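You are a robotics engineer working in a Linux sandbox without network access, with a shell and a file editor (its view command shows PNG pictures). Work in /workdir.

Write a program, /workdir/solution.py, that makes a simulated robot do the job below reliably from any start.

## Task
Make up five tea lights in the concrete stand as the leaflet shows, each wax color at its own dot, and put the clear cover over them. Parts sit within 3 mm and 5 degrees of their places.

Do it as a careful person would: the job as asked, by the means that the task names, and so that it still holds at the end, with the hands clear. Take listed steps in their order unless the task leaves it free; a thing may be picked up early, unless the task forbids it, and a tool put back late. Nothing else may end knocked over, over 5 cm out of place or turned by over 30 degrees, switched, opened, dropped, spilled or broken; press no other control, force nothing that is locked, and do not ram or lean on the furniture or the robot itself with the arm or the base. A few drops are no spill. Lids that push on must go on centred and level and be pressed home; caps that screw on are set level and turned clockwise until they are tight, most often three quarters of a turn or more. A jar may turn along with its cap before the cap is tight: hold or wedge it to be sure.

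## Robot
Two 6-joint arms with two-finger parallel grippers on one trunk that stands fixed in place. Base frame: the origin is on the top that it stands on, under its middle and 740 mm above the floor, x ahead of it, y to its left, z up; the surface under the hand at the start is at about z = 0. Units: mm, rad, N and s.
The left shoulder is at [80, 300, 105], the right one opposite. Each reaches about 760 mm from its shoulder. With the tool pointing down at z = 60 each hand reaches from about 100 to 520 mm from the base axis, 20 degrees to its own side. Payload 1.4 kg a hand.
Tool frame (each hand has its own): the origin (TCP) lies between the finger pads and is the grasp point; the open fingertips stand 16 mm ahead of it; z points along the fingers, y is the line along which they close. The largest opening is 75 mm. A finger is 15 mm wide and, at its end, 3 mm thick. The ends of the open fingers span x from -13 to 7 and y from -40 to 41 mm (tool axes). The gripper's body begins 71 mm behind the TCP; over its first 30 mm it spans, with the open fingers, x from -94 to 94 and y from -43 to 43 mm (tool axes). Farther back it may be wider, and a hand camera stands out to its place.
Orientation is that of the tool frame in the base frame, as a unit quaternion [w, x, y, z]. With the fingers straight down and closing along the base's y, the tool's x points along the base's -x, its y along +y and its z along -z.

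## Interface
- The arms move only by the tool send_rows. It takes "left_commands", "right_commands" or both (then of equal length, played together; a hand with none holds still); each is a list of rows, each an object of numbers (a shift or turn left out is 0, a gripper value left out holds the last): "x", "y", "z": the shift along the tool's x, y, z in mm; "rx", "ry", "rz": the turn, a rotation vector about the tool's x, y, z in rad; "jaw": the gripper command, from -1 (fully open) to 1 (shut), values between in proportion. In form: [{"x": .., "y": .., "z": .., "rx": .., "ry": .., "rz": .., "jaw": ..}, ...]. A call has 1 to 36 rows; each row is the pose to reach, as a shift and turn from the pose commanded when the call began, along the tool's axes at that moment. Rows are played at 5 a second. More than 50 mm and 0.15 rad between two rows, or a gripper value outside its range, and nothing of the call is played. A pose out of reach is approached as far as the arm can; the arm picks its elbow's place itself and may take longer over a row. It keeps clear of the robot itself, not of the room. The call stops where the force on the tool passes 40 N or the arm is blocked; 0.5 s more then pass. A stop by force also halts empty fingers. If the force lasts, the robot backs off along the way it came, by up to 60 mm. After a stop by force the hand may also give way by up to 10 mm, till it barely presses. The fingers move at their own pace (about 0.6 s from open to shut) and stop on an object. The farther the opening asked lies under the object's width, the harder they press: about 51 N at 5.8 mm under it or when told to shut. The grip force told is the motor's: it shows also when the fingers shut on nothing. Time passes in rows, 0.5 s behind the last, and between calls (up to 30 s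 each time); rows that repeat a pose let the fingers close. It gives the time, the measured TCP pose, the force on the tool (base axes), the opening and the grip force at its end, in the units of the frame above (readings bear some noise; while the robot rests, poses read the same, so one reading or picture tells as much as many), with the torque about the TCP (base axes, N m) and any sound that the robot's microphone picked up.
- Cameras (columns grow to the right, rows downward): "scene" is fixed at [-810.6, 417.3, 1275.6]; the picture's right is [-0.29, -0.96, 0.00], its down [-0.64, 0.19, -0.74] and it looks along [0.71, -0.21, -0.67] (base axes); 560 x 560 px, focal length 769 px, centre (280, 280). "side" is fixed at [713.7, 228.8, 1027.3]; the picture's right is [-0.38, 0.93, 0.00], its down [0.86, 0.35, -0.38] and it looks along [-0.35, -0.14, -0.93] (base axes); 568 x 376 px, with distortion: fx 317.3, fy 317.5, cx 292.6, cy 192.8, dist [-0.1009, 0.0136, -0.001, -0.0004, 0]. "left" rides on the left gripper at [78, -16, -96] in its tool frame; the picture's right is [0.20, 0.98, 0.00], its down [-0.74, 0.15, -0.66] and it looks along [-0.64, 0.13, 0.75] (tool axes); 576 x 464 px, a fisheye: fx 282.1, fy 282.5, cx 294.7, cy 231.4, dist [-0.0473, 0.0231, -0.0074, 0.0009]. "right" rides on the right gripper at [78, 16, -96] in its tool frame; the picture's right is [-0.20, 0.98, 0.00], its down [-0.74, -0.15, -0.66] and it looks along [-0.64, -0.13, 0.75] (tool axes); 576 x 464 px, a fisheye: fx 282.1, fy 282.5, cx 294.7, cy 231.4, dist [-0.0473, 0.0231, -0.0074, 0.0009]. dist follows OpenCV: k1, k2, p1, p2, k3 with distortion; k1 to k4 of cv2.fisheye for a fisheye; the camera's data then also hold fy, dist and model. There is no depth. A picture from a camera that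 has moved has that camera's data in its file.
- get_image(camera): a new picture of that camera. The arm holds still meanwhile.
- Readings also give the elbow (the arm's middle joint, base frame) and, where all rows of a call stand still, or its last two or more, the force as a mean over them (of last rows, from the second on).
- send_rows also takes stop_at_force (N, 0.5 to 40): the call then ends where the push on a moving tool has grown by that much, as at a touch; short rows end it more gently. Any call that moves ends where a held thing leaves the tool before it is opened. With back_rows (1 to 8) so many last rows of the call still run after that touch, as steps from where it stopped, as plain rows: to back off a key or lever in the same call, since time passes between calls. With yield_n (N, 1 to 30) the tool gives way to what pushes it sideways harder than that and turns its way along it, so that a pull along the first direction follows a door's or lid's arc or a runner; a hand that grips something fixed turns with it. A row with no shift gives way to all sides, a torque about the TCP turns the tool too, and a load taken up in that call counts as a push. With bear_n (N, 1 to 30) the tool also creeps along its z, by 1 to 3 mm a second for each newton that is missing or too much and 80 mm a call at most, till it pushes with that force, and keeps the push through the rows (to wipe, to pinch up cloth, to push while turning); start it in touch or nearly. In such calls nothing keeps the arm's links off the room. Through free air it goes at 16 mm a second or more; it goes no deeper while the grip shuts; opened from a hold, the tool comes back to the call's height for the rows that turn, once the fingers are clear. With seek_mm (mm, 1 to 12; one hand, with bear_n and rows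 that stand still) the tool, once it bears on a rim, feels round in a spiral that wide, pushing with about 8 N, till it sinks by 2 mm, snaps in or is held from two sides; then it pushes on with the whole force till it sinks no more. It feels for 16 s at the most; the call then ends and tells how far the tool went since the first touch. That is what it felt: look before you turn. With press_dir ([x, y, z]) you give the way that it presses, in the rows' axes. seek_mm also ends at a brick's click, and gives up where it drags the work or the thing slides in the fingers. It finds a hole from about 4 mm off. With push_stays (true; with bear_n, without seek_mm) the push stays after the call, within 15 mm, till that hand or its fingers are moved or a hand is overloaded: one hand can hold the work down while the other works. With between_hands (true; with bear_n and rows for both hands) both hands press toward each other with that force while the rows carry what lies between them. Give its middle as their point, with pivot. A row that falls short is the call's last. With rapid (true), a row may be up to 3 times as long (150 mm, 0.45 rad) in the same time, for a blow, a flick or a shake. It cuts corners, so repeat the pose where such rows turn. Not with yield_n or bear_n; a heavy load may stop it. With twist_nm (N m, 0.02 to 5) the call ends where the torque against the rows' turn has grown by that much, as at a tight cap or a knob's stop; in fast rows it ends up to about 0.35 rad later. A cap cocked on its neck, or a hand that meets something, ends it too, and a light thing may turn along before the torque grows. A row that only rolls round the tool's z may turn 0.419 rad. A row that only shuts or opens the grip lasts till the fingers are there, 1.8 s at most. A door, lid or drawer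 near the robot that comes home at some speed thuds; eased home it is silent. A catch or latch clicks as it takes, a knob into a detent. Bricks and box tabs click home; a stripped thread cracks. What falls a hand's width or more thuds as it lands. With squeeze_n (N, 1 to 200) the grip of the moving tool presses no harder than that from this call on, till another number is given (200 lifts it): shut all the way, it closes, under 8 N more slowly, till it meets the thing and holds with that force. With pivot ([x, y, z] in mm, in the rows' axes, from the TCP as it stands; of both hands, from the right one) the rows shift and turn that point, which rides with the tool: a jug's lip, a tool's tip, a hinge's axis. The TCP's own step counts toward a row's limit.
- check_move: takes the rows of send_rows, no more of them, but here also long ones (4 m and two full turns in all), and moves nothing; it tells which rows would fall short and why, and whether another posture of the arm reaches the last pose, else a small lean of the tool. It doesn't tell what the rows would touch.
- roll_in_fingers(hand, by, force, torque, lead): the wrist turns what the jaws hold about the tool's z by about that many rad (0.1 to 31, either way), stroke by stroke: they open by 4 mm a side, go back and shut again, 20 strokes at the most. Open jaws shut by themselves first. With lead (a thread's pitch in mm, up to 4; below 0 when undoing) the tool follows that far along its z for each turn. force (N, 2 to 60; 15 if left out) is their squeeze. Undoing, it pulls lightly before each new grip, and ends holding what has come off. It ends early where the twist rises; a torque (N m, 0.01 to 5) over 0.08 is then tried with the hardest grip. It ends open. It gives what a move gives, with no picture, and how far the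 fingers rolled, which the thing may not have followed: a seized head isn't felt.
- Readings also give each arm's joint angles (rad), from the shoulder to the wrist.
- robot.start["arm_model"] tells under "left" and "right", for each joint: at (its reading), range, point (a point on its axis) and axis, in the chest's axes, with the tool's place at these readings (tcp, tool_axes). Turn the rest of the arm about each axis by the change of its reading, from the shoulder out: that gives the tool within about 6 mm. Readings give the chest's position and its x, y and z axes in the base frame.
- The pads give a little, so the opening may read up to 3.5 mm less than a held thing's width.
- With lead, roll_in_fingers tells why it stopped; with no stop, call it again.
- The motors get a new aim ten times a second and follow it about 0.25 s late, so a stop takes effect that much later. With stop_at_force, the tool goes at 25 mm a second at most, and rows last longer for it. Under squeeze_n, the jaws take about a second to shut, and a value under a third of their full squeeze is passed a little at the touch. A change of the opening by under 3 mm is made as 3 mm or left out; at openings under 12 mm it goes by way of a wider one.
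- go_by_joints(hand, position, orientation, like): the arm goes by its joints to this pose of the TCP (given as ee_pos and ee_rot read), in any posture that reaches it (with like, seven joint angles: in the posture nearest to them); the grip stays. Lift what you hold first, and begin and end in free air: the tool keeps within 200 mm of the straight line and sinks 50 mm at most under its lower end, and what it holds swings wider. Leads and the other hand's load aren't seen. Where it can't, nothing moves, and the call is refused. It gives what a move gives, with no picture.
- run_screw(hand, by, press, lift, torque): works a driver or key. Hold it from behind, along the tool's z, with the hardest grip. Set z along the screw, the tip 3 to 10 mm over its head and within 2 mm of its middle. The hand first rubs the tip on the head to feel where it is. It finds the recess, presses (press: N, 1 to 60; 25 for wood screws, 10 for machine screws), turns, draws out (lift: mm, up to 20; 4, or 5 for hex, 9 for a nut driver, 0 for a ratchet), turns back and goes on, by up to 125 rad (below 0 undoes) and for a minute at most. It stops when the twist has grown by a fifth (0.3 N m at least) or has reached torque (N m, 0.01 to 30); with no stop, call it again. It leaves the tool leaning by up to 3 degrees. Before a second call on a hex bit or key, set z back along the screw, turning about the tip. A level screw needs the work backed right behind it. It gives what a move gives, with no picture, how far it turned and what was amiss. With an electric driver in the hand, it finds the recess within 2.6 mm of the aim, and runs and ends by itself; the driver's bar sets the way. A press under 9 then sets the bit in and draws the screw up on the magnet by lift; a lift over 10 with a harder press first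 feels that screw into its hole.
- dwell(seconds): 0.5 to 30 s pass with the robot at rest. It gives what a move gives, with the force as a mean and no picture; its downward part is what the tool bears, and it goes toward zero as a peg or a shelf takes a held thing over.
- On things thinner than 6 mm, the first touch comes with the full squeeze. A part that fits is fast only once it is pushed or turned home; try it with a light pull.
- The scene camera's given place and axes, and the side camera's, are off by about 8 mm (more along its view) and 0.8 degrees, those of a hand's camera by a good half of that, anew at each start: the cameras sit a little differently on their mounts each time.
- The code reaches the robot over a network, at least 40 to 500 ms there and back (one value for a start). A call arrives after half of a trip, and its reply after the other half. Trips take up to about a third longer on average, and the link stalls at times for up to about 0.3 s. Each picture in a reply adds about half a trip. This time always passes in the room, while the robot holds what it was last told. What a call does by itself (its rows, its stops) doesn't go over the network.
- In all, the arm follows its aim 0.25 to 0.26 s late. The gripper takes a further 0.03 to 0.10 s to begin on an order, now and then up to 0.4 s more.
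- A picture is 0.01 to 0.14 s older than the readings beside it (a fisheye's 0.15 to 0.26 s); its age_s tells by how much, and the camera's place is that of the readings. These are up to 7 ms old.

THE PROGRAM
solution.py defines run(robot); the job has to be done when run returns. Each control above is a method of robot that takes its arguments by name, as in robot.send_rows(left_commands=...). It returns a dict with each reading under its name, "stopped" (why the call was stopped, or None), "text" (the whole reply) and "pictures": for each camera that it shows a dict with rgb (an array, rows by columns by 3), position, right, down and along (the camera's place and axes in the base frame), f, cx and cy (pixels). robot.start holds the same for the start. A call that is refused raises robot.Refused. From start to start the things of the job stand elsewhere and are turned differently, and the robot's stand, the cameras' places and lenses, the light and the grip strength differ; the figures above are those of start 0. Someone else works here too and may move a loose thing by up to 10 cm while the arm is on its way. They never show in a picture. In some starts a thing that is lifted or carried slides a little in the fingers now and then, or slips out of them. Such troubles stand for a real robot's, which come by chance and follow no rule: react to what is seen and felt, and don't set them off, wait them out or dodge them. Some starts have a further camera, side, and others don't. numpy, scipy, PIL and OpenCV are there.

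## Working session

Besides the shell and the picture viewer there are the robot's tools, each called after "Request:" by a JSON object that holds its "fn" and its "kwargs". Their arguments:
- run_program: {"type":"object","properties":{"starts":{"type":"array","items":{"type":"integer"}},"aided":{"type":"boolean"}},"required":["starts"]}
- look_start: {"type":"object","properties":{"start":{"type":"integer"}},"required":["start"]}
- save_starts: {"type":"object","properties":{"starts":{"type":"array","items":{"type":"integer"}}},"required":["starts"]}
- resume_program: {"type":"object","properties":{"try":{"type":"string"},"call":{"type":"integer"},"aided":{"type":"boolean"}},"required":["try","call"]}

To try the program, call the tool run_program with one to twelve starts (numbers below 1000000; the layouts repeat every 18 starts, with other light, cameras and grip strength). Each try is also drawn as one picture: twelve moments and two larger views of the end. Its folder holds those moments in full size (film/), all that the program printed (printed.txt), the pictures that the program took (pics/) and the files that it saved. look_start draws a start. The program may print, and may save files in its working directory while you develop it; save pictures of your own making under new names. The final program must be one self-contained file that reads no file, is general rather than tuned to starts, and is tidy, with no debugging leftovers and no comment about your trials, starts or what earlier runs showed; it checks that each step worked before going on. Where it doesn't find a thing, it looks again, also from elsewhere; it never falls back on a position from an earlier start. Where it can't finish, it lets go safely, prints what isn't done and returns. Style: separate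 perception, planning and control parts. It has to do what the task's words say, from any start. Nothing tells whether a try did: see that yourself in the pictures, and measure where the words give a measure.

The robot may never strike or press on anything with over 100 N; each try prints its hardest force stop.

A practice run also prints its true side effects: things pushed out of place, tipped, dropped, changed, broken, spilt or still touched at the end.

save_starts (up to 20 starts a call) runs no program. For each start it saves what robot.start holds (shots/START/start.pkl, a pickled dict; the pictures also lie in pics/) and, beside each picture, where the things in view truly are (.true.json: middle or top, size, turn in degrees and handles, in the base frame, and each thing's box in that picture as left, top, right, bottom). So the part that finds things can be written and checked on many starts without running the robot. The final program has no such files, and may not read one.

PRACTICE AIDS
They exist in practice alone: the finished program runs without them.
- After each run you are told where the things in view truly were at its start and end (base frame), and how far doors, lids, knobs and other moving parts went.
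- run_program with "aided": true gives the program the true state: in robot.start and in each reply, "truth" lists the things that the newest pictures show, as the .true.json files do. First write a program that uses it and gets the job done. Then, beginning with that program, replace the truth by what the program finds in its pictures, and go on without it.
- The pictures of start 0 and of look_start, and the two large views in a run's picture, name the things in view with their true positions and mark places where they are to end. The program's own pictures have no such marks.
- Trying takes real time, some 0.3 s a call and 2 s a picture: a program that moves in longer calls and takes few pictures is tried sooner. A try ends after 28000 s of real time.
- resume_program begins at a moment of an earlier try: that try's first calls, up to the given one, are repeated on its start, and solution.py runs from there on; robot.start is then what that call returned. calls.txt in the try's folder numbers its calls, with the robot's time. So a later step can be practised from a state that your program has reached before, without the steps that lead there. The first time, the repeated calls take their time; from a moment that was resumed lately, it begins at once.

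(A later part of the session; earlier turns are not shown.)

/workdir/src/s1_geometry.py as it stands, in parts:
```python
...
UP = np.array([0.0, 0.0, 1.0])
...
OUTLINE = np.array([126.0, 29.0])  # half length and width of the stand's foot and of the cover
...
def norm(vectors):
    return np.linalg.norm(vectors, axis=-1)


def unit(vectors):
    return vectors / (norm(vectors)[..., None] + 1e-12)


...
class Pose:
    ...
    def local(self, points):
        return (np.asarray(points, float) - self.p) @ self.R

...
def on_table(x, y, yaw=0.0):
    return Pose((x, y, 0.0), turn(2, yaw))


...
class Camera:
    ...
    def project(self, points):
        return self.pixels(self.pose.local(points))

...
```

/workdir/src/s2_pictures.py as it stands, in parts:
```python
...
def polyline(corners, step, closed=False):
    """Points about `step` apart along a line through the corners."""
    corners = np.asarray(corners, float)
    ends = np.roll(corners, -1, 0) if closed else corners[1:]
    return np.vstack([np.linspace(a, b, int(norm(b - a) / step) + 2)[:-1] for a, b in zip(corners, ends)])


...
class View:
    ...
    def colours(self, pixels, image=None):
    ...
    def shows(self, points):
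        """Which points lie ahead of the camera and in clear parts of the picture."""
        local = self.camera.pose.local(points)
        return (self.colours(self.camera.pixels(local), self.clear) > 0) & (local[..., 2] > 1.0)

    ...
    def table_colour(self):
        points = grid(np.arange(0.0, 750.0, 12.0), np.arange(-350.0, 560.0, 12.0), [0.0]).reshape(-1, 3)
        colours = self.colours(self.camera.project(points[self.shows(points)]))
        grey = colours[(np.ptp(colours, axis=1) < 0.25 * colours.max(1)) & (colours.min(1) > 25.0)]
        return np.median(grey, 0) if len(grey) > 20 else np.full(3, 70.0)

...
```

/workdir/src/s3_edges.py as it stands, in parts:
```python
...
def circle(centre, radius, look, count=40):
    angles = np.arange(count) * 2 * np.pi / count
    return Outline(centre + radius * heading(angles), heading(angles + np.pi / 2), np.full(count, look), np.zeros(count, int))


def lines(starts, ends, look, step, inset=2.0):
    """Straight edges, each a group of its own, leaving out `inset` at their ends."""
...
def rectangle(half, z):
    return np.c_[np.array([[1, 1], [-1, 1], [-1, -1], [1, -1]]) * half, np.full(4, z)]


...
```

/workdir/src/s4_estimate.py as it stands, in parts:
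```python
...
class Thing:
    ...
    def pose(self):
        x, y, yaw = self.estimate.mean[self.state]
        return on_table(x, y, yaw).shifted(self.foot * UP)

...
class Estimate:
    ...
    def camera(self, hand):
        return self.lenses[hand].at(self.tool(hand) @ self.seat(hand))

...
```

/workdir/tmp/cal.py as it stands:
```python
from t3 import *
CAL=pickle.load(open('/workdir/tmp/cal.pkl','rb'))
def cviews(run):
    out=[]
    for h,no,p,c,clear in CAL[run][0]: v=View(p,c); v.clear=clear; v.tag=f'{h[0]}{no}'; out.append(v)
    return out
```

View /workdir/tmp/m.png

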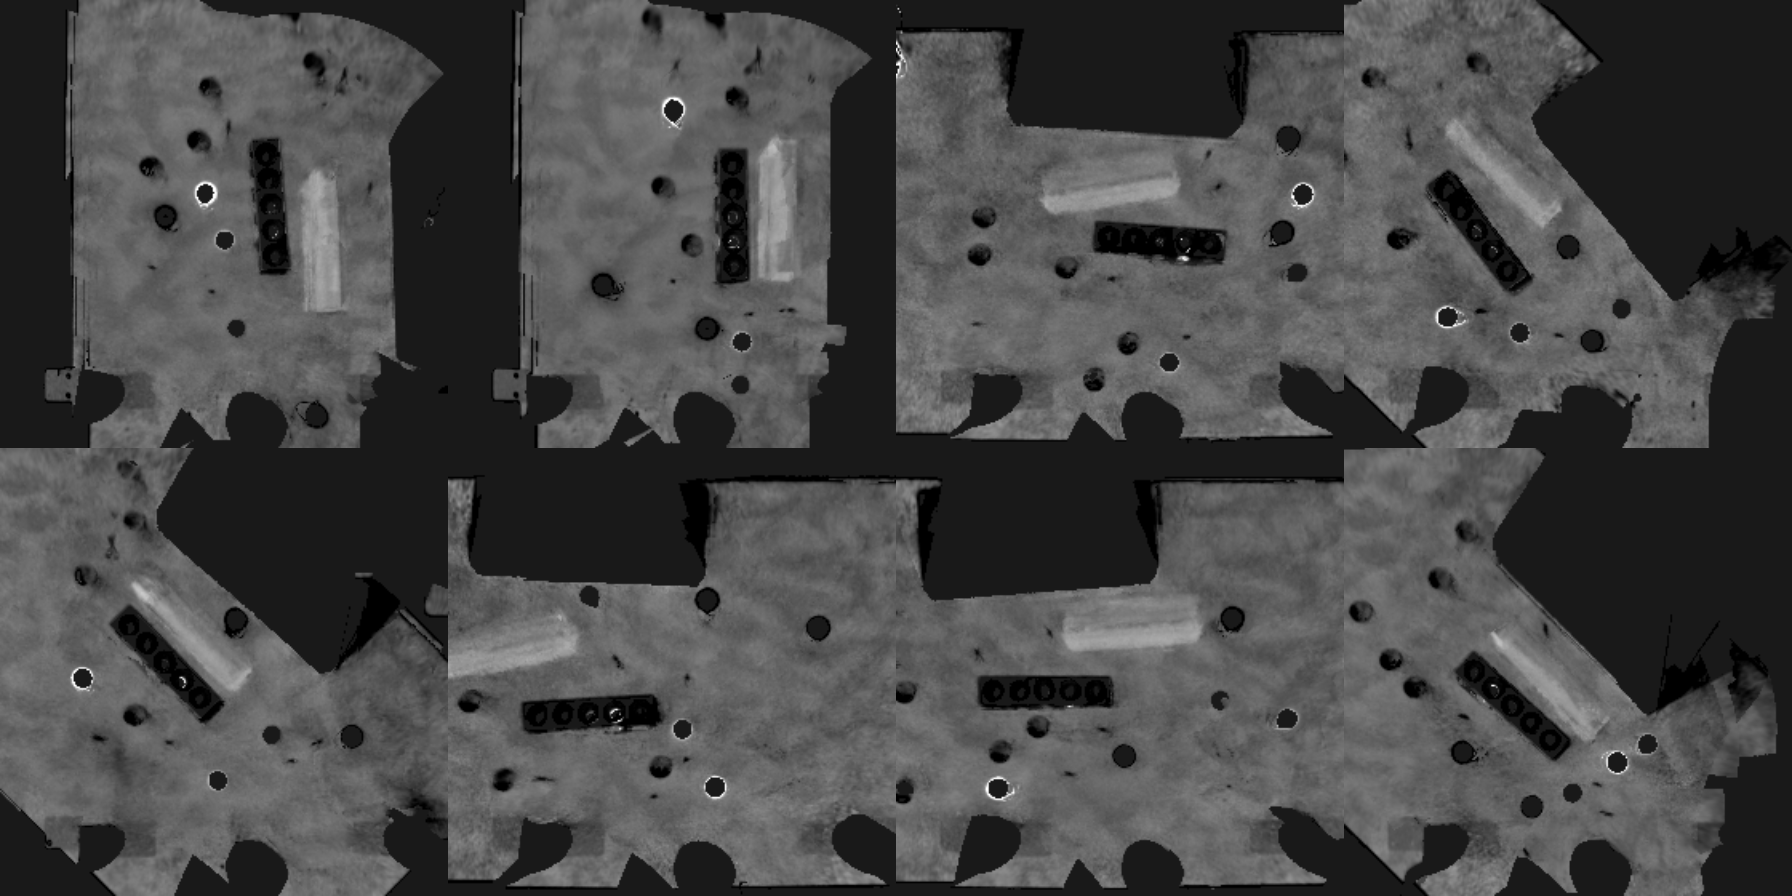

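```bash
cd /workdir/tmp && python - <<'E'
from cal import *
ims=[]
for run in SURVEYS:
    t=[t for t in CAL[run][1] if 'cover' in t['name']]
    if not t: continue
    C=on_table(*t[0]['centre'][:2],np.radians(t[0]['yaw'])); corners=np.vstack([rectangle(OUTLINE,0),rectangle(OUTLINE,42)])
    V=cviews(run); V.sort(key=lambda v:-v.shows(C(polyline(corners,10))).mean()/norm(v.camera.pose.p-C.p))
    for v in V[:2]:
        u=v.camera.project(C(corners)); c=(u.min(0)+u.max(0))/2
        im=np.clip((v.balanced/v.table_colour.mean()-.45)*190,0,255).astype(np.uint8)[...,::-1].copy()
        im=cv2.resize(im,None,fx=1.5,fy=1.5,interpolation=cv2.INTER_CUBIC)
        for p in u: cv2.circle(im,tuple(((p+.5)*1.5).astype(int)),1,(0,0,255),-1)
        ims.append(cv2.getRectSubPix(im,(470,400),tuple(c*1.5)))
print(len(ims))
cv2.imwrite('m.png',np.vstack([np.hstack(ims[i:i+4]) for i in (0,4,8)]))
E
```

```text
14
```

View /workdir/tmp/m.png

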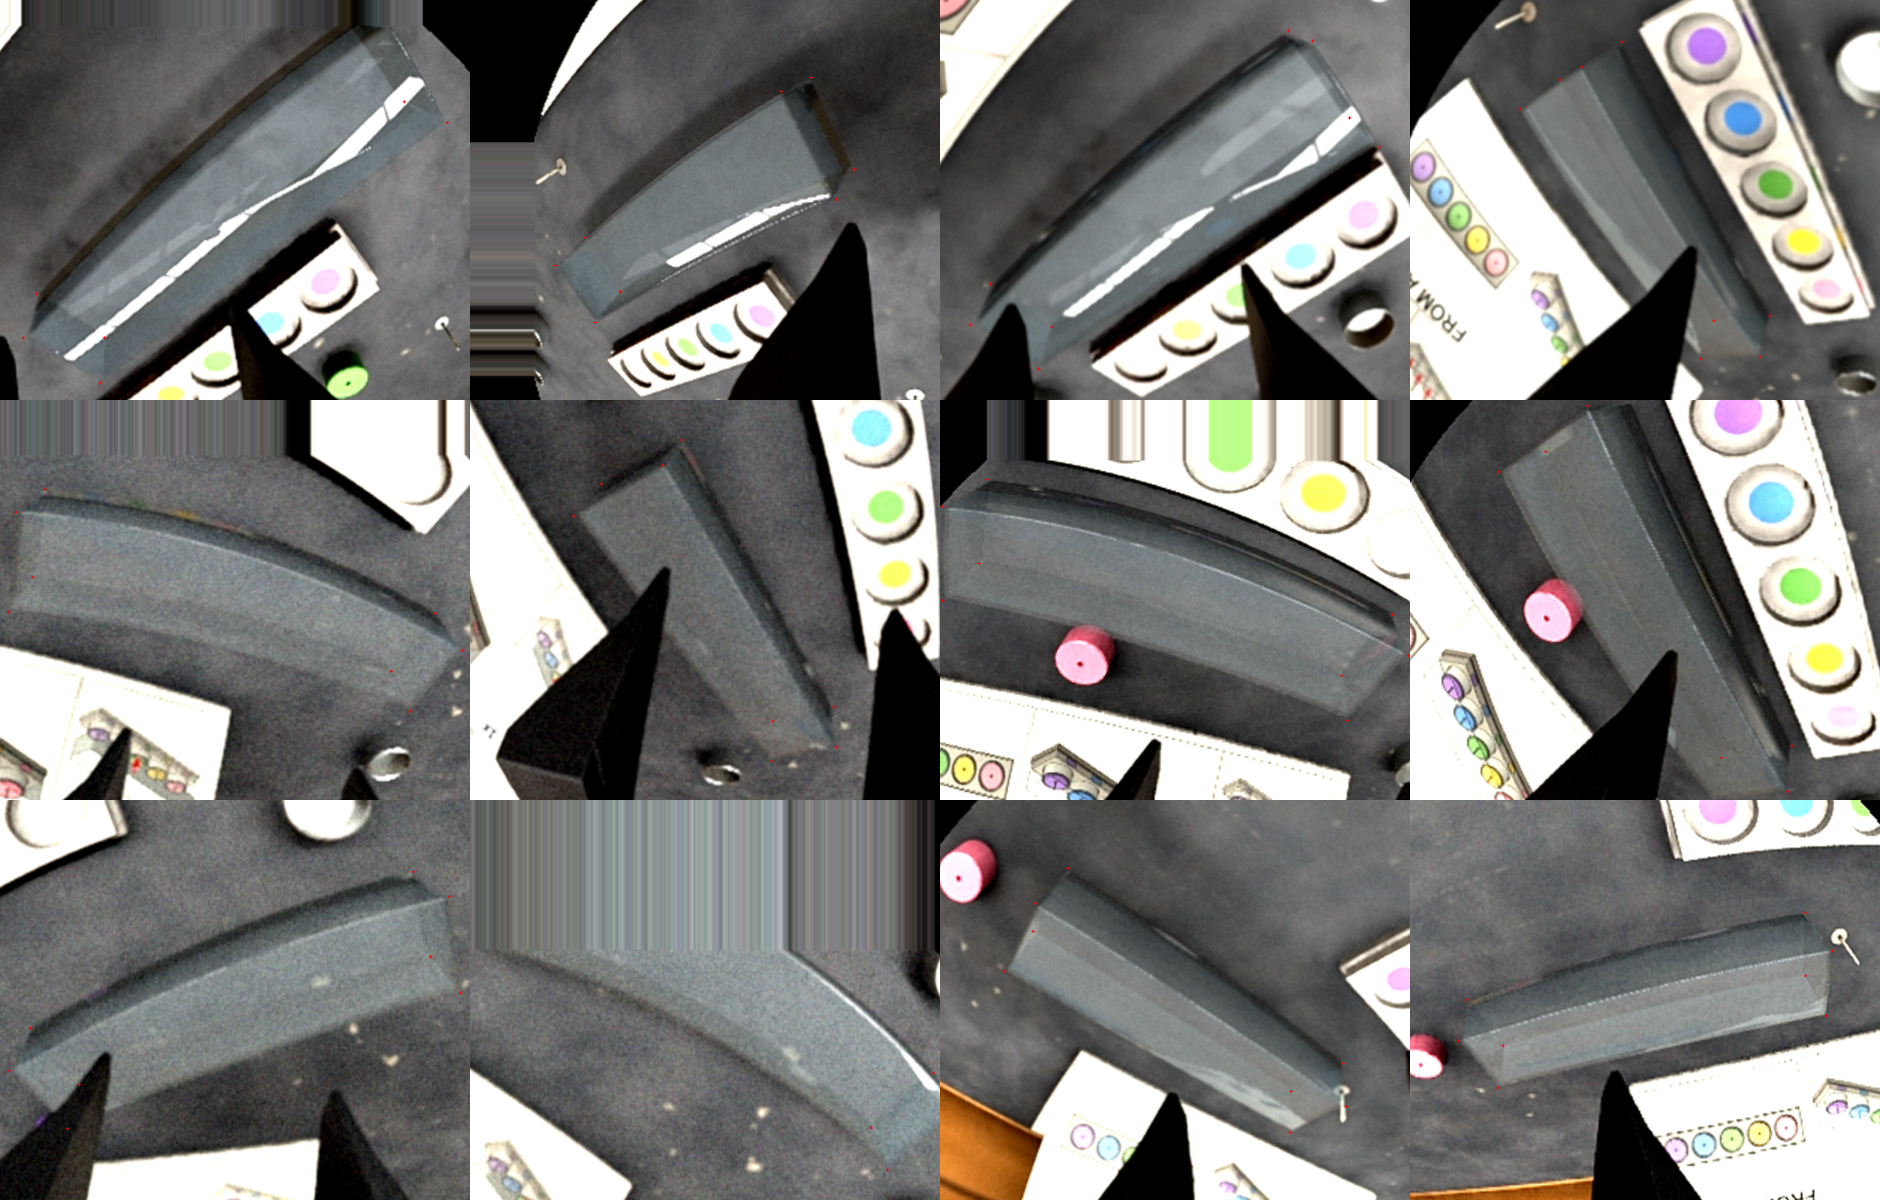

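```bash
cd /workdir/tmp && cat > plot.py <<'E'
import numpy as np, cv2
def panel(curves,title='',w=300,h=220,yr=None,xs=None):
    im=np.full((h,w,3),255,np.uint8); A=np.concatenate([np.ravel(c) for c in curves]) if len(curves) else np.zeros(2)
    lo,hi=yr or (np.nanmin(A),np.nanmax(A)+1e-9); cv2.line(im,(w//2,0),(w//2,h),(200,200,200)); y0=int(h-(0-lo)/(hi-lo)*h); cv2.line(im,(0,y0),(w,y0),(200,200,200))
    for k,c in enumerate(curves):
        col=tuple(int(x) for x in cv2.cvtColor(np.uint8([[[k*47%180,255,200]]]),cv2.COLOR_HSV2BGR)[0,0]); x=np.linspace(0,w,len(c))
        cv2.polylines(im,[(np.c_[x,h-(np.clip(c,lo,hi)-lo)/(hi-lo)*h]*8).astype(np.int32)],False,col,1,cv2.LINE_AA,3)
    cv2.putText(im,title,(3,14),0,.45,(0,0,0)); cv2.rectangle(im,(0,0),(w-1,h-1),(0,0,0)); return im
def sheet(ims,cols,out='/workdir/tmp/m.png'):
    ims=list(ims)
    while len(ims)%cols: ims.append(ims[0]*0)
    cv2.imwrite(out,np.vstack([np.hstack(ims[i:i+cols]) for i in range(0,len(ims),cols)]))
E
python - <<'E'
from cal import *
from plot import *
import collections
P=collections.defaultdict(list)
for run in SURVEYS:
    t=[t for t in CAL[run][1] if 'cover' in t['name']]
    if not t: continue
    C=on_table(*t[0]['centre'][:2],np.radians(t[0]['yaw']))
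    for v in cviews(run):
        eye=C.local(v.camera.pose.p)
        for z in (0,42):
            R=rectangle(OUTLINE,z)
            for k in range(4):
                out=unit(np.cross(R[k]-R[k-1],UP)); lean=(eye-R[k])@out/(eye[2]-z)
                o=lines([R[k-1]],[R[k]],BRIGHT,1.,4); o=o[v.shows(C(o.points))&(norm(o.points-eye)<230)]
                if len(o)<40 or abs(lean)<.12: continue
                off=np.arange(-6,6.01,.25); pts=o.points[:,None]+off[:,None]*out
                c=np.median(v.colours(v.camera.project(C(pts)),v.balanced),0)/v.table_colour.mean(); g=c.mean(1); ti=(c[:,1]+c[:,2])/2-c[:,0]
                key=('top' if z else 'foot')+(' near' if lean>0 else ' far')+(' end' if k%2==0 else ' side')
                P[key+' grey'].append(g-g[-6:].mean()); P[key+' tint'].append(ti-ti[-6:].mean())
sheet([panel(P[k][:14],k+f' {len(P[k])}',450,240,(-.3,.4) if 'grey' in k else (-.05,.12)) for k in sorted(P)],4)
E
```

```text
(no output)
```

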